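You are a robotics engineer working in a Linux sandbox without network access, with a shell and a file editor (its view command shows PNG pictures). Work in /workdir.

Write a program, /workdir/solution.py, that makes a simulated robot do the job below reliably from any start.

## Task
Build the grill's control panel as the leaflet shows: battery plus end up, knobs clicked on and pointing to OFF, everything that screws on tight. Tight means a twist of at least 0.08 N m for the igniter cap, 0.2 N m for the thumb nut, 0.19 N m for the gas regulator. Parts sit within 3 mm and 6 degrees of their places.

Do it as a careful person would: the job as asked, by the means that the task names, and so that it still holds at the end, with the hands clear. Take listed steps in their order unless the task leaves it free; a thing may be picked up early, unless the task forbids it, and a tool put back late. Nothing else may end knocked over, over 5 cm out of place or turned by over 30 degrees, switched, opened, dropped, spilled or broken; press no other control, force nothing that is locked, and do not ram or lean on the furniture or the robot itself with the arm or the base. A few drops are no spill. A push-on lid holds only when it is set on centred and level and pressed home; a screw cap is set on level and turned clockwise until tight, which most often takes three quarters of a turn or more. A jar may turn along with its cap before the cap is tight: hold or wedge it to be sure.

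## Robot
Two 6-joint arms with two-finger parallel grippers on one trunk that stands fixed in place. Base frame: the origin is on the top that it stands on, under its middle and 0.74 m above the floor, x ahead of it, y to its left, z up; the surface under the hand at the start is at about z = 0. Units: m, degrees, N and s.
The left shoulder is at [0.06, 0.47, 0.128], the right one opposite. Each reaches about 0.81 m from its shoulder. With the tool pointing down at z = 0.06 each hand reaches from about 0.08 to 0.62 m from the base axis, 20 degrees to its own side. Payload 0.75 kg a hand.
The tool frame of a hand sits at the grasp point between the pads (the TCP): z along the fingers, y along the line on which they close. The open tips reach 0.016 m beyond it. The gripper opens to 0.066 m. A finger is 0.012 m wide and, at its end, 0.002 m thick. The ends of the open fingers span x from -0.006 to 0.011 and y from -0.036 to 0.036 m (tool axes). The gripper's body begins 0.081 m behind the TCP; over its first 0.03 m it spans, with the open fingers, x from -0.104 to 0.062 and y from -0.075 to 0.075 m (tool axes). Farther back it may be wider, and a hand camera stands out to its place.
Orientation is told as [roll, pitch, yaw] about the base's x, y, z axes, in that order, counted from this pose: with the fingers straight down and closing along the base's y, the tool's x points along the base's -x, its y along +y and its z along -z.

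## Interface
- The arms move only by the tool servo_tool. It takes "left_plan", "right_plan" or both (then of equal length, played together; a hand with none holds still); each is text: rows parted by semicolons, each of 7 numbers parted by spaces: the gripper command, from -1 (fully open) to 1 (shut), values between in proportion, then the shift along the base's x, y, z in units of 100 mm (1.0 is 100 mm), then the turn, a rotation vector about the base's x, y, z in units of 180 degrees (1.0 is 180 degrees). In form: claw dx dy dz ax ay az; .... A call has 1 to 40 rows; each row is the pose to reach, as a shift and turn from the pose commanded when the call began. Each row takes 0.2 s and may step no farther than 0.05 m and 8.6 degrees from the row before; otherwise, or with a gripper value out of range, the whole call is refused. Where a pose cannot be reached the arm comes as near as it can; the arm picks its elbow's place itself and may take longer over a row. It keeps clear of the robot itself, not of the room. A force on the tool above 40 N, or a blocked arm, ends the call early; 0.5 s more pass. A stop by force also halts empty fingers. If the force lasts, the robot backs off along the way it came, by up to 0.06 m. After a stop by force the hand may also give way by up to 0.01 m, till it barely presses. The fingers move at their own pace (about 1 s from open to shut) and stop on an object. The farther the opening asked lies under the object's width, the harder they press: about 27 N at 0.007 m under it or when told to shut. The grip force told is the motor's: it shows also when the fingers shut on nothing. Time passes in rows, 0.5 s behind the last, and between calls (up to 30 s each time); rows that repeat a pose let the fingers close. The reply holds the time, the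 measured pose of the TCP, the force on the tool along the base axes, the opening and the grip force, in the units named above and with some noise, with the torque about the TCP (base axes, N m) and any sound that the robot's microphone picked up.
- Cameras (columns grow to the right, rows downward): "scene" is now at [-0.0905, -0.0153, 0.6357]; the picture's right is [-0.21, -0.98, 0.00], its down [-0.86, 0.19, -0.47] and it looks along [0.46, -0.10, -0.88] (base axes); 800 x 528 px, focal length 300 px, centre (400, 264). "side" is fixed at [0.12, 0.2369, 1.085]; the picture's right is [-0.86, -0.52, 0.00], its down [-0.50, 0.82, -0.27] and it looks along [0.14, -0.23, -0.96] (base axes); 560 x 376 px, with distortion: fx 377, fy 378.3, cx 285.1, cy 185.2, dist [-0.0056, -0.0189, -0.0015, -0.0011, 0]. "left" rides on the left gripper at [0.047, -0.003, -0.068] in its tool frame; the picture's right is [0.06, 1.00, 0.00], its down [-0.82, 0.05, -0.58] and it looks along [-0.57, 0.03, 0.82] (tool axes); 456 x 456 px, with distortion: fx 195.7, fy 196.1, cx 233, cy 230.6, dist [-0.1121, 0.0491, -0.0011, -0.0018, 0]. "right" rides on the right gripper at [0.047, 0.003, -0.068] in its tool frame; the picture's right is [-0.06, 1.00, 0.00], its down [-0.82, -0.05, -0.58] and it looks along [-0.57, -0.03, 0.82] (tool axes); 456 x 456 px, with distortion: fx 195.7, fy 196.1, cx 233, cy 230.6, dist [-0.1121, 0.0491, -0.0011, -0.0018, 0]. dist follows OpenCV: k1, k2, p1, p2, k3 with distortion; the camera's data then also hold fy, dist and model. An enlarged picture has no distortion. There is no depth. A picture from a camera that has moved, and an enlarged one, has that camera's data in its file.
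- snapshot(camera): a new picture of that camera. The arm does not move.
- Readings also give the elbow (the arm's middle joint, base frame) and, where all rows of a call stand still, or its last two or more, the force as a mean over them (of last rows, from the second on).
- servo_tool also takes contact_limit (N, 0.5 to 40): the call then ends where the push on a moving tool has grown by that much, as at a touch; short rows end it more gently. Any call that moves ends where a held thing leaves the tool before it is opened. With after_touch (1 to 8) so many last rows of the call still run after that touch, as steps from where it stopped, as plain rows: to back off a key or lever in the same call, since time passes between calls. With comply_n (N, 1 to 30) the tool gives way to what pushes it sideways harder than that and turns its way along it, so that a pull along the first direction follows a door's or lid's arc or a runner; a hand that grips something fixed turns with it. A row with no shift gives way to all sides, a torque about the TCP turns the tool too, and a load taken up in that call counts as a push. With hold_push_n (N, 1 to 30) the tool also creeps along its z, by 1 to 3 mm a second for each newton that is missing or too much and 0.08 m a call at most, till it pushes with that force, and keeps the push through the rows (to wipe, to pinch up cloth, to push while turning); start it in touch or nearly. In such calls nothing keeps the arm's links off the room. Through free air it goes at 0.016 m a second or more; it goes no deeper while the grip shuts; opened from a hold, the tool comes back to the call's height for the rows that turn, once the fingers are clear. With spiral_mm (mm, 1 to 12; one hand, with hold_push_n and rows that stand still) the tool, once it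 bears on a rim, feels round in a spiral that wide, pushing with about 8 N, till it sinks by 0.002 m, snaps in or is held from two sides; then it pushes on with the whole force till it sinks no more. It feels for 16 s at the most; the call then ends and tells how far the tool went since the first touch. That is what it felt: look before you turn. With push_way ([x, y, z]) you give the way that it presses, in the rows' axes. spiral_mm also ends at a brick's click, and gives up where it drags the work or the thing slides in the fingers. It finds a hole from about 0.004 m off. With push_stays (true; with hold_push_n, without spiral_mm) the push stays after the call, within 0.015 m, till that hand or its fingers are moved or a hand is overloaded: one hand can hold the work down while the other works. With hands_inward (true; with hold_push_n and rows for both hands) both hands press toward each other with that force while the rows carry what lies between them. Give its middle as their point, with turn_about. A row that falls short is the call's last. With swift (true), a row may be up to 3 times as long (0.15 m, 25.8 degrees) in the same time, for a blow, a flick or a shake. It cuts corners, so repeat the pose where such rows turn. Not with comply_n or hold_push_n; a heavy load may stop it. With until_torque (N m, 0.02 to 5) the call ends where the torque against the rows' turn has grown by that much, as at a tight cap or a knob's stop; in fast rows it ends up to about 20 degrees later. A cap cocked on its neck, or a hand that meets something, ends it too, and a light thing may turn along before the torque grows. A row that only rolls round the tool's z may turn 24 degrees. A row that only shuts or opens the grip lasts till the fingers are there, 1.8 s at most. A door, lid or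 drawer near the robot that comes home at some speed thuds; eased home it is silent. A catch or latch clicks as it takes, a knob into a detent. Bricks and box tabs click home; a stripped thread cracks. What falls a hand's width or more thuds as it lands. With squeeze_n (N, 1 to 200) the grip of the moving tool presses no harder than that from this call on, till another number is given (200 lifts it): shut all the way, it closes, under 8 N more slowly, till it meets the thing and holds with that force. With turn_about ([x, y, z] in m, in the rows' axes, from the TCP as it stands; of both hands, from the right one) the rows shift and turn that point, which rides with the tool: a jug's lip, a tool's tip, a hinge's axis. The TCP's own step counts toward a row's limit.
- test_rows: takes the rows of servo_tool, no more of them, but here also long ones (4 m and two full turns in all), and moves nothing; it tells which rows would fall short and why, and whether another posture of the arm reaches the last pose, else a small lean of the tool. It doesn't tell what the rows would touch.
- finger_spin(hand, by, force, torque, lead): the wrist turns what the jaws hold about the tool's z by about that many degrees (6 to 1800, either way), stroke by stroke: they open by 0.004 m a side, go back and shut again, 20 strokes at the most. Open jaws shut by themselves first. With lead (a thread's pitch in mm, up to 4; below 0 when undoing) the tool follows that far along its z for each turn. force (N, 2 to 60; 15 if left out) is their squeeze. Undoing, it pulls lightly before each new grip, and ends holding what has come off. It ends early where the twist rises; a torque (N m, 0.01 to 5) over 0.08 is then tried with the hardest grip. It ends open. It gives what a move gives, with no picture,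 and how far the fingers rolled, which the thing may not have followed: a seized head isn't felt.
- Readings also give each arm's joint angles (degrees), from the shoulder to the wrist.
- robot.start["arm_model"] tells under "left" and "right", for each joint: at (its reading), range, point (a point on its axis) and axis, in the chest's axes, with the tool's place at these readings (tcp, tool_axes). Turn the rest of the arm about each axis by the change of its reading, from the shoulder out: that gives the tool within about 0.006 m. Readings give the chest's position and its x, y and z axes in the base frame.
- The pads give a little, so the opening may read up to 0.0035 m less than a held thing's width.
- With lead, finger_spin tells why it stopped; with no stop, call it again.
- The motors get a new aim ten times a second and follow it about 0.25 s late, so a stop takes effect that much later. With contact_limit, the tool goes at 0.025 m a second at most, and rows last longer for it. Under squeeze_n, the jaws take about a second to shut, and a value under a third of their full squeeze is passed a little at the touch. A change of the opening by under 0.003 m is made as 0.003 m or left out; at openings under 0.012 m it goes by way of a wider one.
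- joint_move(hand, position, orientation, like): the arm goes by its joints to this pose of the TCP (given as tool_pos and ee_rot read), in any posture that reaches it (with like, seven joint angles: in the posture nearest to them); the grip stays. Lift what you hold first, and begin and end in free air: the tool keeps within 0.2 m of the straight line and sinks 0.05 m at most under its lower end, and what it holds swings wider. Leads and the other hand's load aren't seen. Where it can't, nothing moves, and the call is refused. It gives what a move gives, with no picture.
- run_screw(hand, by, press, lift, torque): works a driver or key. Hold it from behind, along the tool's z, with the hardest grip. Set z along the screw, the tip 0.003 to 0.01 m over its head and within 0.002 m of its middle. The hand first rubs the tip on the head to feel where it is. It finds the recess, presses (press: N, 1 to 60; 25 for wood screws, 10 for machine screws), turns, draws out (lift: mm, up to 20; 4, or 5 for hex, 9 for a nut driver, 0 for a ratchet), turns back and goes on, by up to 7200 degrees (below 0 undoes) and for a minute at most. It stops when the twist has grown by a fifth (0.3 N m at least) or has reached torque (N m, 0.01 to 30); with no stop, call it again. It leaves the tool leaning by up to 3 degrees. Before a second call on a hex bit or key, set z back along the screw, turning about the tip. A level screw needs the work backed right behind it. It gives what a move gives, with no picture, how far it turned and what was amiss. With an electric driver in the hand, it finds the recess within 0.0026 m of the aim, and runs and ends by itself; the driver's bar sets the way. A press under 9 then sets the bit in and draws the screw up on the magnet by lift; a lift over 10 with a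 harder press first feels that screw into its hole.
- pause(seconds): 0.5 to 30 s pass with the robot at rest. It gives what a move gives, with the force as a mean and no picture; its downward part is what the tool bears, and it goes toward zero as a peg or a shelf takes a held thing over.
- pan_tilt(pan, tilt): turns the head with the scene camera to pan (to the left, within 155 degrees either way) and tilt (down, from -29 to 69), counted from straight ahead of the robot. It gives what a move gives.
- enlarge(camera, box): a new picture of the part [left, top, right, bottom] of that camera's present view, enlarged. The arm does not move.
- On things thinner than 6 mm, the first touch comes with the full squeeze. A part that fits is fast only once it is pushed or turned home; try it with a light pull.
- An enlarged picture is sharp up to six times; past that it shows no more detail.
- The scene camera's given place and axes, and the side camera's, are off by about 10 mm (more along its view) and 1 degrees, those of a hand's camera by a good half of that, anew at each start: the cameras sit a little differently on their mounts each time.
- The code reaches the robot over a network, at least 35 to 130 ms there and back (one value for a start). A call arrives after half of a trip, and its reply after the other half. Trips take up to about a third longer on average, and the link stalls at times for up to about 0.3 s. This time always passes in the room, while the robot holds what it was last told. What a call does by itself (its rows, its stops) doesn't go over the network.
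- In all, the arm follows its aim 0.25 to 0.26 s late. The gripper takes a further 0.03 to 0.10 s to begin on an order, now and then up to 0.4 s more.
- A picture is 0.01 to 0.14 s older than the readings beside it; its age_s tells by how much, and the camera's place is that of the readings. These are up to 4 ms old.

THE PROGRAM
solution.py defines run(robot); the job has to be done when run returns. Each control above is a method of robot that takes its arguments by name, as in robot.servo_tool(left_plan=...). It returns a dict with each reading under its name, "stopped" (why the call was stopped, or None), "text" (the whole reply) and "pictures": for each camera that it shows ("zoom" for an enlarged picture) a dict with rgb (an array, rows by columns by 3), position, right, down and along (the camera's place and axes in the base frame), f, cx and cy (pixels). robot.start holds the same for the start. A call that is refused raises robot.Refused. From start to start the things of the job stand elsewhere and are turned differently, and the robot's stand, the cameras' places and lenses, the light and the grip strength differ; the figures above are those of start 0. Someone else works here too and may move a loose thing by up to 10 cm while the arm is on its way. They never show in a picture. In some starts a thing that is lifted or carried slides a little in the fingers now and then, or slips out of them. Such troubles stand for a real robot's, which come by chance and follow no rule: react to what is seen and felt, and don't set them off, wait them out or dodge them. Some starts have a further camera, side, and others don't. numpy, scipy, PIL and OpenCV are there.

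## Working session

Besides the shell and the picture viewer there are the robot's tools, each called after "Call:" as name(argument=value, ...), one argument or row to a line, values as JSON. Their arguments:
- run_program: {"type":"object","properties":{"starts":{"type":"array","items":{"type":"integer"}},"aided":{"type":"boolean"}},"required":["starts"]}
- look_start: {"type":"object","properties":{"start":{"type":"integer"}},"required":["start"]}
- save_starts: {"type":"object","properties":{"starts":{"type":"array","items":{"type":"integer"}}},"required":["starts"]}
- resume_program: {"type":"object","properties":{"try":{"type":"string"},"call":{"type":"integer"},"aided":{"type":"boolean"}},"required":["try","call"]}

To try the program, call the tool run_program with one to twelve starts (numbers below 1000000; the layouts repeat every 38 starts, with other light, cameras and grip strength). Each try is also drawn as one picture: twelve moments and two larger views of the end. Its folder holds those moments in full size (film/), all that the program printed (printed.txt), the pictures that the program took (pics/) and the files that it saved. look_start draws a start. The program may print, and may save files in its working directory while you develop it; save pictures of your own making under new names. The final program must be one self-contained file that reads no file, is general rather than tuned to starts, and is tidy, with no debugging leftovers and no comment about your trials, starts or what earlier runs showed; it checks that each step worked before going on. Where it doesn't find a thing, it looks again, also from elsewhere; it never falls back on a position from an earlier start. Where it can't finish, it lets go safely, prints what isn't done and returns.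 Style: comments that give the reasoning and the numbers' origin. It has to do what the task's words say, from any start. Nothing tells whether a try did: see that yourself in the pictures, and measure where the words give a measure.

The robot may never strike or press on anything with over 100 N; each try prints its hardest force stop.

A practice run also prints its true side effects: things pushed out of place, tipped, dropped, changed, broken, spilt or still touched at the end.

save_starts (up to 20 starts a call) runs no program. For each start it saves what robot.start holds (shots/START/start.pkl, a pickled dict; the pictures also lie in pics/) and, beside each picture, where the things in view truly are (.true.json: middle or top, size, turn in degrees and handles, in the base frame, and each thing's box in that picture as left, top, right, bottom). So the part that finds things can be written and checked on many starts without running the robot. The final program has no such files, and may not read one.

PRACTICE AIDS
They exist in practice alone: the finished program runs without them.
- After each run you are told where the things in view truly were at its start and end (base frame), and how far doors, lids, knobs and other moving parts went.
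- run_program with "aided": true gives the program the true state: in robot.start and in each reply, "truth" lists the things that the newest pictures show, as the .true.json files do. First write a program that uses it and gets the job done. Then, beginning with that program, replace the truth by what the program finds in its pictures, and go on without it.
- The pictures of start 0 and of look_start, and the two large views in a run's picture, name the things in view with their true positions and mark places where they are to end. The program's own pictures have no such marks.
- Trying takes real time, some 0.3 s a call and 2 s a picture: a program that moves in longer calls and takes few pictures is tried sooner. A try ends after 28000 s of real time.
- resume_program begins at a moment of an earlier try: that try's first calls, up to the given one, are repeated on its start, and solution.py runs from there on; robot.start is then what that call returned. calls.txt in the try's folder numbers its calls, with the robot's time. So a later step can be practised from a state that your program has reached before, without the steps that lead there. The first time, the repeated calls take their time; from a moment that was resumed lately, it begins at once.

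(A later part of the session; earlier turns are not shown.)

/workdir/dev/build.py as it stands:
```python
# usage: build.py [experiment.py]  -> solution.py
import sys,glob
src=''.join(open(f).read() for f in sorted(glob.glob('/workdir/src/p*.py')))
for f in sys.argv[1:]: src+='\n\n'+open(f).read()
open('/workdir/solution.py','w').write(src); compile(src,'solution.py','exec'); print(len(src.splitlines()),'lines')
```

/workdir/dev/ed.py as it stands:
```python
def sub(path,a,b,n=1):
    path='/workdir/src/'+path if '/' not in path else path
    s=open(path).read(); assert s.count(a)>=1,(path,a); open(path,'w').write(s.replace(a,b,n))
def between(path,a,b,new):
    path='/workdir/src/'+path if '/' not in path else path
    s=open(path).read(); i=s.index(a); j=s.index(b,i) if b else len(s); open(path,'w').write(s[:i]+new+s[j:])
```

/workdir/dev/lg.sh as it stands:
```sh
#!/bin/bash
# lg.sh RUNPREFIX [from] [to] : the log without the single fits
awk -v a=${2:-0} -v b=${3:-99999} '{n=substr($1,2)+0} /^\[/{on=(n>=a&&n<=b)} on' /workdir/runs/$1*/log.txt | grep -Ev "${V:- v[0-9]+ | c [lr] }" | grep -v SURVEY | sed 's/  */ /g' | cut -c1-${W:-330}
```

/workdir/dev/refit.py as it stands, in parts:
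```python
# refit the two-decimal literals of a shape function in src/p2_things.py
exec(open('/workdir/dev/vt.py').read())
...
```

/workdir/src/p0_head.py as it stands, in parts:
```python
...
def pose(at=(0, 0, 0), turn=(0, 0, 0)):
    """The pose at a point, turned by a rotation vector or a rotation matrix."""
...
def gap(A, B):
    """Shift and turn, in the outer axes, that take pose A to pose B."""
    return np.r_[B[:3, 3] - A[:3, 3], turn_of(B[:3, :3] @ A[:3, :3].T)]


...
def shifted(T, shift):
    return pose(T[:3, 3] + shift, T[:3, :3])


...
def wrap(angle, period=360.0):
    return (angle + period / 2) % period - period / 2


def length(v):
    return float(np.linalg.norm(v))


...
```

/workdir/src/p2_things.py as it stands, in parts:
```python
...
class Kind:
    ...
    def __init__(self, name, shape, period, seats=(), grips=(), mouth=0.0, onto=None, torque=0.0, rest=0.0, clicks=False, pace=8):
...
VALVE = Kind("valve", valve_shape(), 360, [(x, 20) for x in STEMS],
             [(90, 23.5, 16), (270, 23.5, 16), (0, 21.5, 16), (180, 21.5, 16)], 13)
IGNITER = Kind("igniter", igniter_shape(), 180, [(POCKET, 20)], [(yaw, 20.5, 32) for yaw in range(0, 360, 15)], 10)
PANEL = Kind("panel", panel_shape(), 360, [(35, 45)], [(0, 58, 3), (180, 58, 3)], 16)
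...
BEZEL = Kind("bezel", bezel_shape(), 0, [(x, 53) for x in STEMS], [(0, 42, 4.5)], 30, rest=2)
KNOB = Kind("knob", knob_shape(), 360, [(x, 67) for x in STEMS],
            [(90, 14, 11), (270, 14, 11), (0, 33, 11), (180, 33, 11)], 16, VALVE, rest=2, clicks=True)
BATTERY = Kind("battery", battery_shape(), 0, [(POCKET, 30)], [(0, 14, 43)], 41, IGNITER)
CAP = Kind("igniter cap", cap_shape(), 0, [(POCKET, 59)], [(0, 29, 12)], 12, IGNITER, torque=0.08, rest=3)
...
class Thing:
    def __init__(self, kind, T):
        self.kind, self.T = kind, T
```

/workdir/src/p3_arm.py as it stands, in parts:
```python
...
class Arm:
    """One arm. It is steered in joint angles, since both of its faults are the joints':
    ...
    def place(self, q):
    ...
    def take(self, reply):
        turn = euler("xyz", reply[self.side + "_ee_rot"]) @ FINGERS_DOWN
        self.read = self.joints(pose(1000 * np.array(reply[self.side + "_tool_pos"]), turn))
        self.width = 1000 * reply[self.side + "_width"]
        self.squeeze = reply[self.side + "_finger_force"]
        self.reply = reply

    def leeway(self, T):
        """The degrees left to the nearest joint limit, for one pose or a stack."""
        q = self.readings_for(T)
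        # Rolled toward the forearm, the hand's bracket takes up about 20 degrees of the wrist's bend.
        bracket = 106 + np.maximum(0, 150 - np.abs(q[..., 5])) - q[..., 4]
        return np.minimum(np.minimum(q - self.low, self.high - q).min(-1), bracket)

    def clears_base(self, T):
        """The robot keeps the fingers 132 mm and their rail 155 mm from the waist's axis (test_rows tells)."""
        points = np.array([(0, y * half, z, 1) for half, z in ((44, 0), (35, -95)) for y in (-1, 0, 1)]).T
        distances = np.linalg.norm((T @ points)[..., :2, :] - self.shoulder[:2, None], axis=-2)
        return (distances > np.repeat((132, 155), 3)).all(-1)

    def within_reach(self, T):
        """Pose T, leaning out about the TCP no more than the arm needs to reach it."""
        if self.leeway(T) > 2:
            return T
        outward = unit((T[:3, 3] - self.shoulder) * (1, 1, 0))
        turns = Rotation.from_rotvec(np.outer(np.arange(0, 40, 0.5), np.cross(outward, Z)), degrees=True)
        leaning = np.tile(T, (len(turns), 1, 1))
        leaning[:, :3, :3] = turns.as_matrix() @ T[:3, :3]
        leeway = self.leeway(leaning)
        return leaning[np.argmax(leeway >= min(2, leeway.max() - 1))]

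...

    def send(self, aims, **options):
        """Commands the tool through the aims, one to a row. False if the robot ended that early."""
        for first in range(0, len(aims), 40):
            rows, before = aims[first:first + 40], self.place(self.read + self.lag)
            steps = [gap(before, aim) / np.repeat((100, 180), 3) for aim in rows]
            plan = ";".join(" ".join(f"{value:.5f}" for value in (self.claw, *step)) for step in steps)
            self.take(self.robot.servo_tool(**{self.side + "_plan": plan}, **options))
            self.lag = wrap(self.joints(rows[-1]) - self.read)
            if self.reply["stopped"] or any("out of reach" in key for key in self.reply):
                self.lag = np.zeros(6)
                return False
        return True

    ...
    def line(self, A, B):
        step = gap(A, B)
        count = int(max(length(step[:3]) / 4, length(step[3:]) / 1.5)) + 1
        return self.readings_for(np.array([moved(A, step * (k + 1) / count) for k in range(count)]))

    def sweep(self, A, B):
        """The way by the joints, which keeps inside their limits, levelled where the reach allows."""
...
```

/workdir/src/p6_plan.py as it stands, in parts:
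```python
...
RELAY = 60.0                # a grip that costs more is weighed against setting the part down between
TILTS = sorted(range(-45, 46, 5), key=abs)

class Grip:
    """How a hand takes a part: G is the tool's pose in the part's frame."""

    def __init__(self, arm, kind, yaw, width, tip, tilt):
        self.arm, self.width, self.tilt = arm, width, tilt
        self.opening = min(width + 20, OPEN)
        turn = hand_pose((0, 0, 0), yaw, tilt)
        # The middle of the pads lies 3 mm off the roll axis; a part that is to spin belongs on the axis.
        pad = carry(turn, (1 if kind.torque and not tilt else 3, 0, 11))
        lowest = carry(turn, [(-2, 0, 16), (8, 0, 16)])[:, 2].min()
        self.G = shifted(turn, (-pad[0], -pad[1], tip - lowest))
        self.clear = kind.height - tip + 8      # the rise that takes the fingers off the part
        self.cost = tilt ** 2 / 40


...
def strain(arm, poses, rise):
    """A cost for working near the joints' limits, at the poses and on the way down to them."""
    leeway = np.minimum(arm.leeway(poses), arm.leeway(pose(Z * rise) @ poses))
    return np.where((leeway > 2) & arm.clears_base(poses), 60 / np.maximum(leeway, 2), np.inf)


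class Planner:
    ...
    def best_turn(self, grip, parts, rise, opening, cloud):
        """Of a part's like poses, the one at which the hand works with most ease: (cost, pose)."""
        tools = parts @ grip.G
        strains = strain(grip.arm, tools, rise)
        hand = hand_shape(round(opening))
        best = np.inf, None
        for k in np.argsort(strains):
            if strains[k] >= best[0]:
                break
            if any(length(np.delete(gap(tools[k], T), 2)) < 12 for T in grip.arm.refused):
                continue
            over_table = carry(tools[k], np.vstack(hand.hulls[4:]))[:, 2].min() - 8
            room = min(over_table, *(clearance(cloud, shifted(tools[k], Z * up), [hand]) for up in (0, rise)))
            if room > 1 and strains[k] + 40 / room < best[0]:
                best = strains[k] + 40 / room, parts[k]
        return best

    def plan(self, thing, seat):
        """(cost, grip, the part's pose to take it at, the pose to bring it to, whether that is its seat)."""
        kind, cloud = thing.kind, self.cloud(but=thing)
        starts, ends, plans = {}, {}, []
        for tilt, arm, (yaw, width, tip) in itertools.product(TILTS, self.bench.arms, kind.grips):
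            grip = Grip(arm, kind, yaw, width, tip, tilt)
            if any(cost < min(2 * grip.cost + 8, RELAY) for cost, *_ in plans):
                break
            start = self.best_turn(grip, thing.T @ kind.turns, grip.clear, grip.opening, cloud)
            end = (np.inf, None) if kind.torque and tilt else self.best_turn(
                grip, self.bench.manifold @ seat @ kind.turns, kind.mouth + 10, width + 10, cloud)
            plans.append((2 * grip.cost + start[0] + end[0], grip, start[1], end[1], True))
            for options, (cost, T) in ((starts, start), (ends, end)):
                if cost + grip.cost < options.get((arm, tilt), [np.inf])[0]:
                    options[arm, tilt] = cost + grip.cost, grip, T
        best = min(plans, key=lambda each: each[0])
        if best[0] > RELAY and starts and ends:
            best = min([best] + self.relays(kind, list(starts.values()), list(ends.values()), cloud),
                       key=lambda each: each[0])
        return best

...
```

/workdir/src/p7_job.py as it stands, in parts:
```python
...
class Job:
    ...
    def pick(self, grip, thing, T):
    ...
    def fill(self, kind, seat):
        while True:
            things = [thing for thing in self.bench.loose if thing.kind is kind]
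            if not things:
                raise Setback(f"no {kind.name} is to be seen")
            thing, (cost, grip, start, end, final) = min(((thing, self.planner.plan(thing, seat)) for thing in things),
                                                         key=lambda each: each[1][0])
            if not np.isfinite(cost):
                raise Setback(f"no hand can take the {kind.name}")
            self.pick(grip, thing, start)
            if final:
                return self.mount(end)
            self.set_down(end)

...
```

```bash
cd /workdir && cat > dev/e_base2.py <<'EOF'
import pickle,re
def run(robot):
    def test(a,T,opening):
        lead=a.place(a.sweep(a.tool,shifted(T,Z*100))); rows=list(lead[np.linspace(0,len(lead)-1,20).astype(int)])+[shifted(T,Z*z) for z in (80,60,45,30,20,10,0)]
        before=a.place(a.read+a.lag)
        plan=";".join(" ".join(f"{v:.5f}" for v in (1-2*opening/66,*(gap(before,R)/np.repeat((100,180),3)))) for R in rows)
        return robot.test_rows(**{a.side+'_plan':plan})
    for side,at,kind,tip in (('left',(60,322,0),BEZEL,4.5),('right',(26,-304,0),KNOB,11)):
        a=Arm(robot,side); a.run(a.sweep(a.tool,a.rest))
        r=test(a,pose(at)@Grip(a,kind,0,42,tip,0).G,66); print(r['text'][:400],[k for k in r])
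        for opening in (66,34):
            print(side,opening)
            for tilt in (-45,-35,-25,-15,15,20,25,30,35,40,45,50,55):
                o=''
                for yaw in range(-180,180,5):
                    T=pose(at,Z*yaw)@Grip(a,kind,0,42,tip,tilt).G
                    if a.leeway(T)<0.5: o+=' '; continue
                    r=test(a,T,opening); ok='short' not in r['text']
                    o+=('O' if a.clears_base(T) else 'o') if ok else ('X' if a.clears_base(T) else '.')
                print(f'{tilt:4}|{o}|')
EOF
python3 dev/build.py dev/e_base2.py
```

```text
1574 lines
```

Call:
run_program(
  starts=[0],
  aided=true,
)

```text
start 0: the program ran to its end; ended at 117 s after 1052 calls; force stops 0; side effects: none; picture: runs/032_start0/film.png
truly, at the start (base frame, m): gas manifold middle [0.334, -0.022, 0.036], turned -88.0 degrees; gas valve middle [0.107, 0.174, 0.031], turned -41.0 degrees; knob bezel middle [0.062, 0.322, 0.007], turned -112.0 degrees; gas valve middle [0.218, 0.005, 0.031], turned 135.0 degrees; knob bezel middle [0.258, -0.274, 0.007], turned 110.0 degrees; gas valve middle [0.296, 0.287, 0.031], turned -85.0 degrees; knob bezel middle [0.128, -0.364, 0.007], turned 174.0 degrees; spark igniter middle [0.379, 0.234, 0.026], turned 108.0 degrees; igniter battery middle [0.239, -0.059, 0.025], turned 58.0 degrees; front panel middle [0.515, 0.11, 0.007], turned 82.0 degrees; burner knob middle [0.451, -0.195, 0.013], turned -26.0 degrees; burner knob middle [0.473, -0.383, 0.013], turned -172.0 degrees; burner knob middle [0.311, -0.393, 0.013], turned 17.0 degrees; thumb nut middle [0.385, -0.269, 0.008], turned 143.0 degrees; thumb nut middle [0.381, -0.533, 0.008], turned 136.0 degrees;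 igniter cap middle [0.108, 0.005, 0.015], turned -161.0 degrees
truly, at the end (base frame, m): gas manifold middle [0.334, -0.022, 0.036], turned -88.0 degrees; gas valve middle [0.107, 0.174, 0.031], turned -41.0 degrees; knob bezel middle [0.062, 0.322, 0.007], turned -112.0 degrees; gas valve middle [0.218, 0.005, 0.031], turned 135.0 degrees; knob bezel middle [0.258, -0.274, 0.007], turned 110.0 degrees; gas valve middle [0.296, 0.287, 0.031], turned -85.0 degrees; knob bezel middle [0.128, -0.364, 0.007], turned 174.0 degrees; spark igniter middle [0.379, 0.234, 0.026], turned 108.0 degrees; igniter battery middle [0.239, -0.059, 0.025], turned 58.0 degrees; front panel middle [0.515, 0.11, 0.007], turned 82.0 degrees; burner knob middle [0.451, -0.195, 0.013], turned -26.0 degrees; burner knob middle [0.473, -0.383, 0.013], turned -172.0 degrees; burner knob middle [0.311, -0.393, 0.013], turned 17.0 degrees; thumb nut middle [0.385, -0.269, 0.008], turned 143.0 degrees; thumb nut middle [0.381, -0.533, 0.008], turned 136.0 degrees; igniter cap middle [0.108, 0.005, 0.015], turned -161.0 degrees
                     OOOooooooo...............                       |
  55|                        OOOooooooo................                      |
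right hand would fall short: row 17, 18, 19, 20, 21, 22, 23, 24, 25, 26, 27 (row 17: the arm would meet the robot's body; short by 0.025 m and 1.0 degrees; no clear posture reaches the last pose from here) ['stopped', 'text', 'right hand would fall short', 'truth', 'pictures']
right 66
 -45|.......XXX                                                   ...........|
 -35|.......X                                                   .............|
 -25|....                                                           .........|
 -15|                                                                        |
  15|                                                                        |
  20|                               .....                                    |
  25|                          ...............                               |
  30|                        ................ooO                             |
  35|                       ................oooOO                            |
  40|                        ..............ooooOOO                           |
  45|                         .............ooooOOOO                          |
  50|                          ............ooooOOOO                          |
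  55|                          ............ooooOOOOO                         |
right 34
 -45|.......XXX                                                   ...........|
 -35|.......X                                                   .............|
 -25|....                                                           .........|
 -15|                                                                        |
  15|                                                                        |
  20|                               .....                                    |
  25|                          ...............                               |
  30|                        ................ooO                             |
  35|                       ................oooOO                            |
  40|                        ..............ooooOOO                           |
  45|                         .............ooooOOOO                          |
  50|                          ............ooooOOOO                          |
  55|                          ............ooooOOOOO                         |
```

```bash
cd /workdir && python3 - <<'EOF'
import sys; sys.path.insert(0,'dev')
from ed import *
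between('p3_arm.py','    def clears_base(self, T):','    def within_reach','''    def base_room(self, T):
        """The robot keeps the fingers about 132 mm and their rail 155 mm from the waist's axis (test_rows
        tells, give or take 20 mm by direction). This is what one pose, or a stack, leaves beyond that."""
        points = np.array([(0, y * half, z, 1) for half, z in ((44, 0), (35, -95)) for y in (-1, 0, 1)]).T
        distances = np.linalg.norm((T @ points)[..., :2, :] - self.shoulder[:2, None], axis=-2)
        return (distances - np.repeat((132, 155), 3)).min(-1)

    def can_take(self, T):
        """Asks the robot whether it would bring the tool down to a pose, and notes it if not."""
        above = self.within_reach(shifted(T, Z * 100))
        path = np.vstack([self.sweep(self.tool, above), self.line(above, T)])
        rows = self.place(path[np.linspace(0, len(path) - 1, 30).astype(int)])
        reply = self.robot.test_rows(**self.plan(rows))
        if any("fall short" in key and "30" in str(value).split("(")[0] for key, value in reply.items()):
            self.refused.append(T)
            return False
        return True

''')
between('p3_arm.py','    def send(self','            self.lag = wrap(','''    def plan(self, aims):
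        steps = [gap(self.place(self.read + self.lag), aim) / np.repeat((100, 180), 3) for aim in aims]
        return {self.side + "_plan": ";".join(" ".join(f"{value:.5f}" for value in (self.claw, *step)) for step in steps)}

    def send(self, aims, **options):
        """Commands the tool through the aims, one to a row. False if the robot ended that early."""
        for first in range(0, len(aims), 40):
            rows = aims[first:first + 40]
            self.take(self.robot.servo_tool(**self.plan(rows), **options))
''')
sub('p6_plan.py','''    return np.where((leeway > 2) & arm.clears_base(poses), 60 / np.maximum(leeway, 2), np.inf)''','''    room = arm.base_room(poses)
    return np.where((leeway > 2) & (room > -20), 60 / np.maximum(leeway, 2) + np.maximum(0, 12 - room) ** 2 / 15, np.inf)''')
sub('p6_plan.py','''            if any(length(np.delete(gap(tools[k], T), 2)) < 12 for T in grip.arm.refused):''','''            if any(length(gap(tools[k], T) / (15, 15, 200, 3, 3, 3)) < 1 for T in grip.arm.refused):''')
sub('p7_job.py','''            self.pick(grip, thing, start)
''','''            if not (grip.arm.can_take(start @ grip.G) and grip.arm.can_take(end @ grip.G)):
                continue
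            self.pick(grip, thing, start)
''')
# further grips, at a cost
sub('p6_plan.py','def __init__(self, arm, kind, yaw, width, tip, tilt):','def __init__(self, arm, kind, tilt, yaw, width, tip, cost=0):')
sub('p6_plan.py','self.cost = tilt ** 2 / 40','self.cost = cost + tilt ** 2 / 40')
between('p6_plan.py','        for tilt, arm, (yaw, width, tip) in','            start = self','''        grips = [Grip(arm, kind, tilt, *way) for tilt in TILTS for arm in self.bench.arms for way in kind.grips]
        for grip in sorted(grips, key=lambda each: each.cost):
            arm, tilt = grip.arm, grip.tilt
            if any(cost < min(2 * grip.cost + 8, RELAY) for cost, *_ in plans):
                break
''')
sub('p6_plan.py','kind.mouth + 10, width + 10','kind.mouth + 10, grip.width + 10')
sub('p6_plan.py','''if cost + grip.cost < options.get((arm, tilt), [np.inf])[0]:
                    options[arm, tilt] =''','''if cost + grip.cost < options.get((arm, tilt), [np.inf])[0]:
                    options[arm, tilt] =''')
sub('p6_plan.py','TILTS = sorted(range(-45, 46, 5), key=abs)','TILTS = range(-45, 46, 5)')
sub('p2_things.py','''[(90, 23.5, 16), (270, 23.5, 16), (0, 21.5, 16), (180, 21.5, 16)], 13)''','''[(90, 23.5, 16), (270, 23.5, 16), (0, 21.5, 16), (180, 21.5, 16)]
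             + [(yaw, 7, 36, 40) for yaw in range(0, 360, 15)], 13)''')
sub('p2_things.py','''(0, 33, 11), (180, 33, 11)], 16''','''(0, 33, 11), (180, 33, 11)]
            + [(yaw, 33.5, 2.5, 30) for yaw in range(0, 360, 15)], 16''')
sub('dev/h.py',"ex={a:b","ex={a:str(b)[:150]")
EOF
python3 dev/build.py && OMP_NUM_THREADS=1 python3 dev/t19.py 0 16 2 | sed 's/val /v/g;s/bez /b/g;s/kno /k/g;s/thu /n/g' | cut -c1-260; python3 dev/build.py dev/h.py; echo '{"resume":"/workdir/runs/031_start0/state9.pkl"}' > dev/cfg.json; dev/lg.sh 031 | cut -c1-200 | head -12
```

```text
1572 lines
0 18 vl0:19|vr5:28|vl15:66>l15:33|ign l0:34>r5:14|pan l-5:27>l10:15|nr5:43>l0:22|nr0:17|br10:21|br15:39|bl20:100>r5:14|kr5:14|kr0:10|kr0:9|bat r0:29|ign r25:65>r0:9|reg (none)
16 21 vl0:19|vl0:19|vl20:57|ign l5:11|pan l0:10|nr10:39>l0:19|nr0:16|bl0:13|bl25:47|br15:42|kr10:33>l5:13|kr15:25|kr30:91>r0:11|bat r10:39|ign r20:49>r0:10|reg (none)
2 17 vl0:21|vl15:42|vl20:98>r0:24|ign l5:38>r0:11|pan r0:10|nl0:31|nr10:40>r0:14|bl5:17|bl-25:58|br25:60|kr0:10|kr0:14|kr5:16|bat r0:24|ign r0:9|reg (none)
1673 lines
[497] PICK bezel right tilt 30 w 42 [ 121.5 -361.8] q [ 60.4 -1.9 144.1 0. 68.1 0.4]
[508] picked w 41.6 F 26.5 hold-nominal [-0. -0. -1.6 -0.1 -0.4 -0.1]
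[508] ALIGN [ 5. 0. 53.] q [ 69.9 28.3 85.4 -33.3 58.9 -95.6]
[514] aligned [ 0. 0. 32.9 0. -0.2 0.1] hold-nominal [-0.1 -0. -1.5 -0. -0.4 -0.1] TRUE [ 5. -1.1 93. ] foot 86 yaw 24 tilt 0
[518] lowered 1.06 [ 1.1 1.2 3.1 0.2 -0.5 0.3] F [-2.1 -0.5 9.5]
[522] MOUNTED bezel [-2. 0.5 0.3 -0. -0. -0. ] TRUE [ 3. -0.1 60. ] foot 53 yaw 23 tilt 0
[522] STATE 9 t None
[522] SETBACK no hand can take the bezel
[542] SETBACK no hand can take the bezel
[561] SETBACK no hand can take the bezel
[561] Traceback (most recent call last):
 File "solution.py", line 1651, in run
```

Call:
resume_program(
  try="031_start0",
  call=522,
  aided=true,
)

```text
start 0: the program ran to its end; ended at 1315 s after 379 calls; force stops 0; side effects: none; picture: runs/033_start0/film.png
truly, at the start (base frame, m): gas manifold middle [0.334, -0.022, 0.036], turned -88.0 degrees; gas valve middle [0.107, 0.174, 0.031], turned -41.0 degrees; knob bezel middle [0.062, 0.322, 0.007], turned -112.0 degrees; gas valve middle [0.218, 0.005, 0.031], turned 135.0 degrees; knob bezel middle [0.258, -0.274, 0.007], turned 110.0 degrees; gas valve middle [0.296, 0.287, 0.031], turned -85.0 degrees; knob bezel middle [0.128, -0.364, 0.007], turned 174.0 degrees; spark igniter middle [0.379, 0.234, 0.026], turned 108.0 degrees; igniter battery middle [0.239, -0.059, 0.025], turned 58.0 degrees; front panel middle [0.515, 0.11, 0.007], turned 82.0 degrees; burner knob middle [0.451, -0.195, 0.013], turned -26.0 degrees; burner knob middle [0.473, -0.383, 0.013], turned -172.0 degrees; burner knob middle [0.311, -0.393, 0.013], turned 17.0 degrees; thumb nut middle [0.385, -0.269, 0.008], turned 143.0 degrees; thumb nut middle [0.381, -0.533, 0.008], turned 136.0 degrees; igniter cap middle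 [0.108, 0.005, 0.015], turned -161.0 degrees
truly, at the end (base frame, m): gas manifold middle [0.333, -0.022, 0.036], turned -89.0 degrees; knob bezel middle [0.335, -0.088, 0.06], turned 141.0 degrees; knob bezel middle [0.332, 0.037, 0.06], turned -41.0 degrees; knob bezel middle [0.334, -0.025, 0.06], turned -66.0 degrees; spark igniter middle [0.336, -0.155, 0.046], turned 89.0 degrees; igniter battery middle [0.336, -0.155, 0.055], turned 118.0 degrees; front panel middle [0.334, -0.056, 0.052], turned -88.0 degrees; burner knob middle [0.333, 0.036, 0.081], turned -89.0 degrees; burner knob middle [0.335, -0.088, 0.081], turned -88.0 degrees; burner knob middle [0.334, -0.026, 0.081], turned -88.0 degrees; thumb nut middle [0.338, -0.202, 0.066], turned -60.0 degrees; thumb nut middle [0.331, 0.088, 0.066], turned -169.0 degrees; igniter cap middle [0.336, -0.155, 0.077], turned -121.0 degrees; gas regulator middle [0.329, 0.151, 0.067], turned -39.0 degrees; battery holder middle [0.35, -0.33, 0.009], turned -90.0 degrees
mounted 16 cpu 35 wall 428
```

```bash
cd /workdir && W=250 dev/lg.sh 033 | head -90
```

```text
[523] ! test_rows {} None {'every row is in reach': ''}
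[524] ! test_rows {} None {'left hand would fall short': 'row 21, 22, 23, 24, 25, 26, 27, 28, 29, 30 (row 21: the arm would meet the other arm; short by 0.004 m and 1.0 degrees; no clear posture reaches the l'}
[525] ! test_rows {} None {'every row is in reach': ''}
[526] ! test_rows {} None {'every row is in reach': ''}
[526] PICK bezel left tilt 25 w 42 [ 57.9 322.1] q [-73.8 -5.4 145.5 -12.9 63.2 -20.7]
[537] picked w 41.6 F 26.8 hold-nominal [-0.4 -0. -1.3 0.1 0.1 -0.3]
[537] SETDOWN [460. -40.]
[545] set [ 0.2 -0.9 2.1 -0.7 0. 0.1]
[546] ! test_rows {} None {'right hand would fall short': 'row 26, 27, 28, 29, 30 (row 26: the arm would meet the other arm; short by 0.015 m and 2.0 degrees; no clear posture reaches the last pose from here; '}
[547] ! test_rows {} None {'right hand would fall short': 'row 25, 26, 27, 28, 29, 30 (row 25: the arm would meet the other arm; short by 0.009 m and 1.0 degrees; no clear posture reaches the last pose from he'}
[548] ! test_rows {} None {'right hand would fall short': 'row 22, 23, 24, 25, 26, 27, 28, 29, 30 (row 22: the arm would meet the other arm; short by 0.008 m and 1.0 degrees; no clear posture reaches the last '}
[549] ! test_rows {} None {'right hand would fall short': 'row 23, 24, 25, 26, 27, 28, 29, 30 (row 23: the arm would meet the other arm; short by 0.009 m and 1.0 degrees; no clear posture reaches the last pose'}
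[550] ! test_rows {} None {'right hand would fall short': 'row 23, 24, 25, 26, 27, 28, 29, 30 (row 23: joint 6 at its end (1 is at the shoulder); short by 0.004 m and 51.0 degrees; no clear posture reaches the'}
[551] ! test_rows {} None {'right hand would fall short': 'row 21, 22, 23, 24, 25, 26, 27, 28, 29, 30 (row 21: the arm would meet the other arm; short by 0.014 m and 1.0 degrees; no clear posture reaches the l'}
[552] ! test_rows {} None {'right hand would fall short': 'row 23, 24, 25, 26, 27, 28, 29, 30 (row 23: the arm would meet the other arm; short by 0.015 m and 2.0 degrees; no clear posture reaches the last pose'}
[553] ! test_rows {} None {'right hand would fall short': 'row 21, 22, 23, 24, 25, 26, 27, 28, 29, 30 (row 21: the arm would meet the other arm; short by 0.014 m and 1.0 degrees; no clear posture reaches the l'}
[554] ! test_rows {} None {'right hand would fall short': 'row 26, 27, 28, 29, 30 (row 26: the arm would meet the other arm; short by 0.01 m and 1.0 degrees; no clear posture reaches the last pose from here; i'}
[555] ! test_rows {} None {'right hand would fall short': 'row 23, 24, 25, 26, 27, 28, 29, 30 (row 23: the arm would meet the other arm; short by 0.011 m and 0.0 degrees; no clear posture reaches the last pose'}
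[556] ! test_rows {} None {'right hand would fall short': 'row 22, 23, 24, 25, 26, 27, 28, 29, 30 (row 22: the arm would meet the other arm; short by 0.006 m and 1.0 degrees; no clear posture reaches the last '}
[557] ! test_rows {} None {'right hand would fall short': 'row 26, 27, 28, 29, 30 (row 26: the arm would meet the other arm; short by 0.018 m and 1.0 degrees; no clear posture reaches the last pose from here; '}
[558] ! test_rows {} None {'right hand would fall short': 'row 22, 23, 24, 25, 26, 27, 28, 29, 30 (row 22: the arm would meet the other arm; short by 0.009 m and 1.0 degrees; no clear posture reaches the last '}
[559] ! test_rows {} None {'right hand would fall short': 'row 24, 25, 26, 27, 28, 29, 30 (row 24: the arm would meet the other arm; short by 0.025 m and 311.0 degrees; no clear posture reaches the last pose f'}
[560] ! test_rows {} None {'right hand would fall short': 'row 25, 26, 27, 28, 29, 30 (row 25: the arm would meet the other arm; short by 0.02 m and 2.0 degrees; no clear posture reaches the last pose from her'}
[561] ! test_rows {} None {'right hand would fall short': 'row 22, 23, 24, 25, 26, 27, 28, 29, 30 (row 22: the arm would meet the other arm; short by 0.023 m and 4.0 degrees; no clear posture reaches the last '}
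[562] ! test_rows {} None {'right hand would fall short': 'row 21, 22, 23, 24, 25, 26, 27, 28, 29, 30 (row 21: the arm would meet the other arm; short by 0.017 m and 1.0 degrees; another posture of the arm rea'}
[563] ! test_rows {} None {'right hand would fall short': 'row 22, 23, 24, 25, 26, 27, 28, 29, 30 (row 22: the arm would meet the other arm; short by 0.012 m and 2.0 degrees; no clear posture reaches the last '}
[564] ! test_rows {} None {'right hand would fall short': 'row 21, 22, 23, 24, 25, 26, 27, 28, 29, 30 (row 21: the arm would meet the other arm; short by 0.024 m and 1.0 degrees; no clear posture reaches the l'}
[565] ! test_rows {} None {'right hand would fall short': 'row 21, 22, 23, 24, 25, 26, 27, 28, 29, 30 (row 21: the arm would meet the other arm; short by 0.013 m and 0.0 degrees; no clear posture reaches the l'}
[566] ! test_rows {} None {'right hand would fall short': 'row 25, 26, 27, 28, 29, 30 (row 25: the arm would meet the other arm; short by 0.012 m and 1.0 degrees; no clear posture reaches the last pose from he'}
[567] ! test_rows {} None {'right hand would fall short': 'row 21, 22, 23, 24, 25, 26, 27, 28, 29, 30 (row 21: the arm would meet the other arm; short by 0.018 m and 1.0 degrees; no clear posture reaches the l'}
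[568] ! test_rows {} None {'right hand would fall short': 'row 22, 23, 24, 25, 26, 27, 28, 29, 30 (row 22: joint 6 at its end (1 is at the shoulder); short by 0.005 m and 47.0 degrees; no clear posture reaches'}
[569] ! test_rows {} None {'right hand would fall short': 'row 23, 24, 25, 26, 27, 28, 29, 30 (row 23: joint 6 at its end (1 is at the shoulder); short by 0.005 m and 52.0 degrees; no clear posture reaches the'}
[570] ! test_rows {} None {'right hand would fall short': 'row 21, 22, 23, 24, 25, 26, 27, 28, 29, 30 (row 21: the arm would meet the other arm; short by 0.003 m and 1.0 degrees; no clear posture reaches the l'}
[571] ! test_rows {} None {'right hand would fall short': 'row 27, 30 (row 27: the arm would meet the other arm; short by 0.015 m and 0.0 degrees; no clear posture reaches the last pose from here; it does with'}
[572] ! test_rows {} None {'right hand would fall short': 'row 24, 25, 26, 27, 28, 29, 30 (row 24: the arm would meet the other arm; short by 0.015 m and 4.0 degrees; no clear posture reaches the last pose fro'}
[573] ! test_rows {} None {'right hand would fall short': 'row 21, 22, 23, 24, 25, 26, 27, 28, 29, 30 (row 21: the arm would meet the other arm; short by 0.015 m and 0.0 degrees; no clear posture reaches the l'}
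[574] ! test_rows {} None {'right hand would fall short': 'row 21, 22, 23, 24, 25, 26, 27, 28, 29, 30 (row 21: the arm would meet the other arm; short by 0.016 m and 3.0 degrees; no clear posture reaches the l'}
[575] ! test_rows {} None {'right hand would fall short': 'row 25, 26, 29, 30 (row 25: the arm would meet the other arm; short by 0.014 m and 1.0 degrees; no clear posture reaches the last pose from here; it d'}
[576] ! test_rows {} None {'right hand would fall short': 'row 24, 25, 26, 27, 28, 29, 30 (row 24: the arm would meet the other arm; short by 0.022 m and 314.0 degrees; no clear posture reaches the last pose f'}
[577] ! test_rows {} None {'right hand would fall short': 'row 21, 22, 23, 24, 25, 26, 27, 28, 29, 30 (row 21: the arm would meet the other arm; short by 0.007 m and 0.0 degrees; no clear posture reaches the l'}
[578] ! test_rows {} None {'right hand would fall short': 'row 30 (row 30: the arm would meet the other arm; short by 0.024 m and 0.0 degrees; no clear posture reaches the last pose from here; it does with the'}
[579] ! test_rows {} None {'right hand would fall short': 'row 22, 23, 24, 25, 26, 27, 28, 29, 30 (row 22: joint 6 at its end (1 is at the shoulder); short by 0.005 m and 46.0 degrees; another posture of the a'}
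[580] ! test_rows {} None {'right hand would fall short': 'row 22, 23, 24, 25, 26, 27, 28, 29, 30 (row 22: the arm would meet the other arm; short by 0.012 m and 3.0 degrees; no clear posture reaches the last '}
[581] ! test_rows {} None {'right hand would fall short': 'row 27, 28, 29, 30 (row 27: the arm would meet the other arm; short by 0.021 m and 0.0 degrees; no clear posture reaches the last pose from here; it d'}
[582] ! test_rows {} None {'right hand would fall short': 'row 23, 24, 25, 26, 27, 28, 29, 30 (row 23: the arm would meet the other arm; short by 0.014 m and 0.0 degrees; no clear posture reaches the last pose'}
[583] ! test_rows {} None {'right hand would fall short': 'row 23, 24, 25, 26, 27, 28, 29, 30 (row 23: the arm would meet the other arm; short by 0.009 m and 0.0 degrees; no clear posture reaches the last pose'}
[584] ! test_rows {} None {'right hand would fall short': 'row 22, 23, 24, 25, 26, 27, 28, 29, 30 (row 22: the arm would meet the other arm; short by 0.02 m and 3.0 degrees; no clear posture reaches the last p'}
[585] ! test_rows {} None {'right hand would fall short': 'row 26, 30 (row 26: the arm would meet the other arm; short by 0.009 m and 1.0 degrees; no clear posture reaches the last pose from here; it does with'}
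[586] ! test_rows {} None {'right hand would fall short': 'row 24, 25, 26, 27, 28, 29, 30 (row 24: the arm would meet the other arm; short by 0.007 m and 0.0 degrees; no clear posture reaches the last pose fro'}
[587] ! test_rows {} None {'right hand would fall short': 'row 25, 26, 29, 30 (row 25: the arm would meet the other arm; short by 0.006 m and 1.0 degrees; no clear posture reaches the last pose from here; it d'}
[588] ! test_rows {} None {'right hand would fall short': 'row 22, 23, 24, 25, 26, 27, 28, 29, 30 (row 22: the arm would meet the other arm; short by 0.018 m and 3.0 degrees; no clear posture reaches the last '}
[589] ! test_rows {} None {'right hand would fall short': 'row 21, 22, 23, 24, 25, 26, 27, 28, 29, 30 (row 21: the arm would meet the other arm; short by 0.019 m and 1.0 degrees; another posture of the arm rea'}
[590] ! test_rows {} None {'right hand would fall short': 'row 24, 25, 26, 27, 28, 29, 30 (row 24: the arm would meet the other arm; short by 0.022 m and 6.0 degrees; no clear posture reaches the last pose fro'}
[591] ! test_rows {} None {'right hand would fall short': 'row 21, 22, 23, 24, 25, 26, 27, 28, 29, 30 (row 21: the arm would meet the other arm; short by 0.038 m and 1.0 degrees; no clear posture reaches the l'}
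[592] ! test_rows {} None {'right hand would fall short': 'row 25, 26, 29, 30 (row 25: the arm would meet the other arm; short by 0.017 m and 1.0 degrees; no clear posture reaches the last pose from here; it d'}
[593] ! test_rows {} None {'right hand would fall short': 'row 20, 21, 22, 23, 24, 25, 26, 27, 28, 29, 30 (row 20: the arm would meet the other arm; short by 0.009 m and 0.0 degrees; no clear posture reaches t'}
[594] ! test_rows {} None {'right hand would fall short': 'row 24, 25, 26, 27, 28, 29, 30 (row 24: the arm would meet the other arm; short by 0.028 m and 7.0 degrees; no clear posture reaches the last pose fro'}
[595] ! test_rows {} None {'right hand would fall short': 'row 21, 22, 23, 24, 25, 26, 27, 28, 29, 30 (row 21: the arm would meet the other arm; short by 0.023 m and 1.0 degrees; no clear posture reaches the l'}
[596] ! test_rows {} None {'right hand would fall short': 'row 29, 30 (row 29: the arm would meet the other arm; short by 0.005 m and 0.0 degrees; no clear posture reaches the last pose from here; it does with'}
[597] ! test_rows {} None {'right hand would fall short': 'row 23, 24, 25, 26, 27, 28, 29, 30 (row 23: the arm would meet the other arm; short by 0.034 m and 2.0 degrees; no clear posture reaches the last pose'}
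[598] ! test_rows {} None {'right hand would fall short': 'row 23, 24, 25, 26, 27, 28, 29, 30 (row 23: the arm would meet the other arm; short by 0.022 m and 5.0 degrees; no clear posture reaches the last pose'}
[599] ! test_rows {} None {'right hand would fall short': 'row 30 (row 30: the arm would meet the other arm; short by 0.021 m and 0.0 degrees; no clear posture reaches the last pose from here; it does with the'}
[600] ! test_rows {} None {'right hand would fall short': 'row 22, 23, 24, 25, 26, 27, 28, 29, 30 (row 22: the arm would meet the other arm; short by 0.012 m and 1.0 degrees; no clear posture reaches the last '}
[601] ! test_rows {} None {'right hand would fall short': 'row 23, 24, 25, 26, 27, 28, 29, 30 (row 23: joint 6 at its end (1 is at the shoulder); short by 0.005 m and 52.0 degrees; no clear posture reaches the'}
[602] ! test_rows {} None {'right hand would fall short': 'row 24, 25, 26, 27, 28, 29, 30 (row 24: the arm would meet the other arm; short by 0.02 m and 5.0 degrees; no clear posture reaches the last pose from'}
[603] ! test_rows {} None {'right hand would fall short': 'row 22, 23, 24, 25, 26, 27, 28, 29, 30 (row 22: the arm would meet the other arm; short by 0.035 m and 7.0 degrees; no clear posture reaches the last '}
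[604] ! test_rows {} None {'right hand would fall short': 'row 23, 24, 25, 26, 27, 28, 29, 30 (row 23: the arm would meet the other arm; short by 0.01 m and 0.0 degrees; another posture of the arm reaches the '}
[605] ! test_rows {} None {'right hand would fall short': 'row 22, 23, 24, 25, 26, 27, 28, 29, 30 (row 22: the arm would meet the other arm; short by 0.006 m and 0.0 degrees; no clear posture reaches the last '}
[606] ! test_rows {} None {'every row is in reach': ''}
[607] ! test_rows {} None {'every row is in reach': ''}
[607] PICK bezel right tilt 20 w 42 [460.2 -40.9] q [ 43.3 41. 69.2 12.3 53.7 142.3]
[620] picked w 41.4 F 26.9 hold-nominal [ 1.9 -0. -0.8 -0.1 0.4 -0.5]
[620] ALIGN [67. 0. 53.] q [48. 36.4 67.9 14. 89.5 45.3]
[626] aligned [-0.5 -0.1 36.9 0.3 -0.4 0. ] hold-nominal [ 2. -0.1 -0.8 -0.2 0.5 -0.6] TRUE [67. -1.2 96. ] foot 89 yaw -128 tilt 0
[626] lowered 34.86 [-0.5 -0.1 36.9 0.3 -0.4 0. ] F [5.3 6.9 0.7]
[628] ! servo_tool {'hold_push_n': 10, 'push_way': [0, 0, -1], 'spiral_mm': 3} None {'the right tool went since the first touch': '[-0.001, -0.0006, 0.0001]'}
[628] pushed z 76.18 F [-4.3 -6.7 7.2]
[632] MOUNTED bezel [-0.8 -0.7 0.4 0. -0. -0. ] TRUE [66. -1.2 60. ] foot 53 yaw -130 tilt 0
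[632] STATE 10 t None
[633] ! test_rows {} None {'every row is in reach': ''}
[634] ! test_rows {} None {'every row is in reach': ''}
[634] PICK knob right tilt 5 w 33 [ 445.8 -194.3] q [33.2 32.2 82.1 4.9 68.2 58.2]
[644] picked w 32.2 F 27.2 hold-nominal [ 0.9 -0.1 -2.1 -0.1 0.3 0.1]
[644] ALIGN [-57. 0. 67.] q [ 61. 45.1 46.1 2.4 84.8 149.4]
[652] aligned [ 0.2 -0. 19.8 -0.1 -0. 0.2] hold-nominal [ 0.8 -0.1 -2. -0. 0.3 0.2] TRUE [-57. -0. 100.] foot 87 yaw 1 tilt 0
[654] lowered 0.64 [ 0.4 0.9 2.6 0.5 -0.2 -0.1] F [3.2 5.9 4.8]
[656] ! servo_tool {'hold_push_n': 20, 'push_way': [0, 0, -1]} None {'heard': 'snap'}
[656] pushed z 94.32 F [ 0.4 1.5 18.7]
[660] MOUNTED knob [ 0. 0.8 0.5 -0.1 0.2 -1.6] TRUE [-57. -0. 81.] foot 68 yaw 0 tilt 0
[660] STATE 11 t None
```

```bash
cd /workdir && V='test_rows| v[0-9]+ | c [lr] ' W=250 dev/lg.sh 033 661 | head -90; python3 - <<'EOF'
import json,glob,collections
c=collections.Counter()
for f in glob.glob('/workdir/shots/*/pics/*scene*.true.json'):
    J=json.load(open(f)); J=J if isinstance(J,list) else J.get('things',J)
    for t in J: c[t['name'],t['tilt']]+=1
print(c)
EOF
```

```text
[664] PICK knob right tilt 0 w 33 [ 304.3 -392.3] q [ 17.7 -4. 136.8 -0.1 47. 1.3]
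[674] picked w 32.2 F 26.5 hold-nominal [ 0.2 -0.1 -0.6 0.3 0.2 0.3]
[674] ALIGN [ 5. 0. 67.] q [ 58.7 34.8 64.1 -0.3 81.1 147.1]
[681] aligned [ 0.4 -0.3 18. -0. 0.1 0.3] hold-nominal [ 0.1 -0.1 -0.6 0.3 0.1 0.6] TRUE [ 7. -0.1 98. ] foot 85 yaw 1 tilt 0
[683] lowered 0.41 [ 0.5 1.5 2.4 0.4 -0.1 0.1] F [ 2.9 5.3 13.2]
[685] ! servo_tool {'hold_push_n': 20, 'push_way': [0, 0, -1]} None {'heard': 'snap'}
[685] pushed z 95.67 F [-1.2 -1.1 19.6]
[689] MOUNTED knob [-0. 0. 0.6 -0. 0.2 -0.6] TRUE [ 5. -0.1 81. ] foot 68 yaw 1 tilt 0
[689] STATE 12 t None
[693] PICK knob right tilt 0 w 14 [ 466.5 -382. ] q [ 11.8 20.7 101.5 -0.1 57.8 94. ]
[703] picked w 13.6 F 27.4 hold-nominal [ 0.4 -0. -0.5 0. 0.1 0.4]
[703] ALIGN [67. 0. 67.] q [54.3 25.1 80.6 -0. 74.3 52.7]
[710] aligned [ 0.3 -0.1 23. 0.5 -0.3 0.2] hold-nominal [ 0.4 -0. -0.6 -0. 0.1 0.3] TRUE [ 66. -0.2 103. ] foot 90 yaw 1 tilt 1
[710] lowered 20.98 [ 0.3 -0.1 23. 0.5 -0.3 0.2] F [ 2.2 2.3 -0.3]
[712] ! servo_tool {'hold_push_n': 10, 'push_way': [0, 0, -1], 'spiral_mm': 3} stopped in row 5 (right hand): it sank and bears again, or is held from two sides; the commanded pose is now the measured one {'the right tool went since the first touch':
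[712] pushed z 95.83 F [-2.5 -2.5 0.6]
[714] pushed z 95.58 F [-2.2 -3.8 21.7]
[718] MOUNTED knob [-0.2 0.8 0.4 -0.1 0. -0.6] TRUE [66. -0.2 81. ] foot 68 yaw 1 tilt 0
[718] STATE 13 t None
[720] PICK battery right tilt 0 w 14 [234.5 -59. ] q [66.5 23. 90.9 0.2 66. 81.4]
[730] picked w 12.4 F 27.1 hold-nominal [-0.3 -0.2 -0.5 0.3 -0. -0.4]
[730] ALIGN [133. 0. 30.] q [49. 16.2 95.5 0.3 68.3 3. ]
[739] aligned [ 0.5 0.1 44.7 0. 0. 0.3] hold-nominal [-0.2 -0.2 -0.6 0.3 0. -0.4] TRUE [132. 0.7 99. ] foot 74 yaw -152 tilt 1
[744] lowered 0.59 [ 1.3 0.5 0.6 0.4 -0.4 -0.2] F [-1. -0.5 11.7]
[748] MOUNTED battery [-0.3 0.8 0.1 -0.1 -0. -0. ] TRUE [132. 0.7 55. ] foot 30 yaw -152 tilt 0
[748] STATE 14 t None
[750] PICK igniter cap right tilt 25 w 29 [102.2 6. ] q [73.8 31.3 87.5 28.1 64.5 75.7]
[760] picked w 28.1 F 26.6 hold-nominal [ 0.3 0. -1. -0.2 -0. 0. ]
[760] SETDOWN [ 540. -420.]
[768] set [ 1.3 -0. -0.6 -0.3 -0.7 0.5]
[770] PICK igniter cap right tilt 0 w 29 [ 541.3 -420. ] q [ 6.2 31.5 83.1 -0.4 64.7 -129.1]
[780] picked w 27.1 F 27.1 hold-nominal [-0.4 -0. -0.5 -0.1 -0.2 -0.1]
[780] ALIGN [133. 0. 59.] q [49.3 16.1 96. -0.1 68.1 3.1]
[788] aligned [-0.2 0.4 14.2 0.1 0.2 0.3] hold-nominal [-0.4 -0. -0.6 -0.1 -0.1 -0.1] TRUE [131. -0.3 89. ] foot 75 yaw -27 tilt 0
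[790] lowered 2.22 [ 1.5 1.5 5.2 0.5 -0.6 -0. ] F [-0.2 -0.2 14.1]
[791] roll True 167.75 z 90.45 w 27.1 tq -0.01 TRUE [132. 1.7 80. ] foot 65 yaw 165 tilt 1
[799] roll True 167.47 z 88.05 w 27.1 tq 0.05 TRUE [131. 1.7 79. ] foot 64 yaw -168 tilt 1
[806] ! servo_tool {'until_torque': 0.08} stopped in row 29 (right hand): the torque grew by the amount asked; the commanded pose is now the measured one {}
[806] roll False 53.33 z 89.43 w 27.4 tq 0.01 TRUE [132. -0.3 78. ] foot 63 yaw -25 tilt 1
[816] tighten [0.0, 0.07, 0.17, 0.36] w 27.1 walk [-1. -1.6] TRUE [133. -0.3 77. ] foot 62 yaw -34 tilt 1
[822] tighten [0.0, 0.32] w 27.8 walk [0.9 0.8] TRUE [131. 0.7 77. ] foot 62 yaw -33 tilt 2
[826] MOUNTED igniter cap [ 0.8 -0.1 0.5 -0. 0.2 0.1] TRUE [133. 0.7 77. ] foot 62 yaw -32 tilt 0
[826] STATE 15 t None
[828] PICK regulator left tilt 0 w 46 [320.7 396.2] q [-16.3 -3.3 133.6 0.7 49.5 -1.7]
[839] picked w 44.6 F 26.5 hold-nominal [-0.3 0.1 -1.3 0.1 -0.4 -0.2]
[839] ALIGN [-173. 0. 40.] q [ -49.9 15.9 98.4 -0.4 65.6 -125.9]
[847] aligned [ 0.2 0.5 14.7 0.1 0. 0.2] hold-nominal [-0.3 0.1 -1.5 0.1 -0.4 -0.2] 
[848] lowered 7.88 [ 0.3 -1.1 10.9 -0.3 -0.3 -0.1] F [ 0.2 -0.9 12.4]
[850] ! servo_tool {'hold_push_n': 10, 'push_way': [0, 0, -1], 'spiral_mm': 3} None {'the left tool went since the first touch': '[0.0002, 0.0002, -0.003]'}
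[850] pushed z 78.35 F [-8.3 7.2 11. ]
[851] roll True 168.0 z 74.69 w 44.6 tq 0.11 
[862] roll True 166.93 z 79.09 w 44.6 tq 0.13 
[869] roll True 167.03 z 78.89 w 44.6 tq 0.04 
[875] ! servo_tool {'until_torque': 0.08} stopped in row 21 (left hand): the torque grew by the amount asked; the commanded pose is now the measured one {}
[875] roll False -9.24 z 78.57 w 44.6 tq -0.17 
[886] tighten [0.0, 0.19, 0.27, 0.27, 0.32] w 45.3 walk [-0.1 0.4] 
[896] tighten [0.0, 0.38] w 45.1 walk [ 1.1 -2.1] 
[900] MOUNTED regulator [ 0.3 -0. -0. -0.1 -0.1 -0. ] 
[900] STATE 16 t None
Counter({('gas valve', 0): 120, ('knob bezel', 0): 120, ('burner knob', 0): 120, ('thumb nut', 0): 80, ('gas manifold', 0): 40, ('spark igniter', 0): 40, ('igniter battery', 0): 40, ('front panel', 0): 40, ('igniter cap', 0): 40})
```

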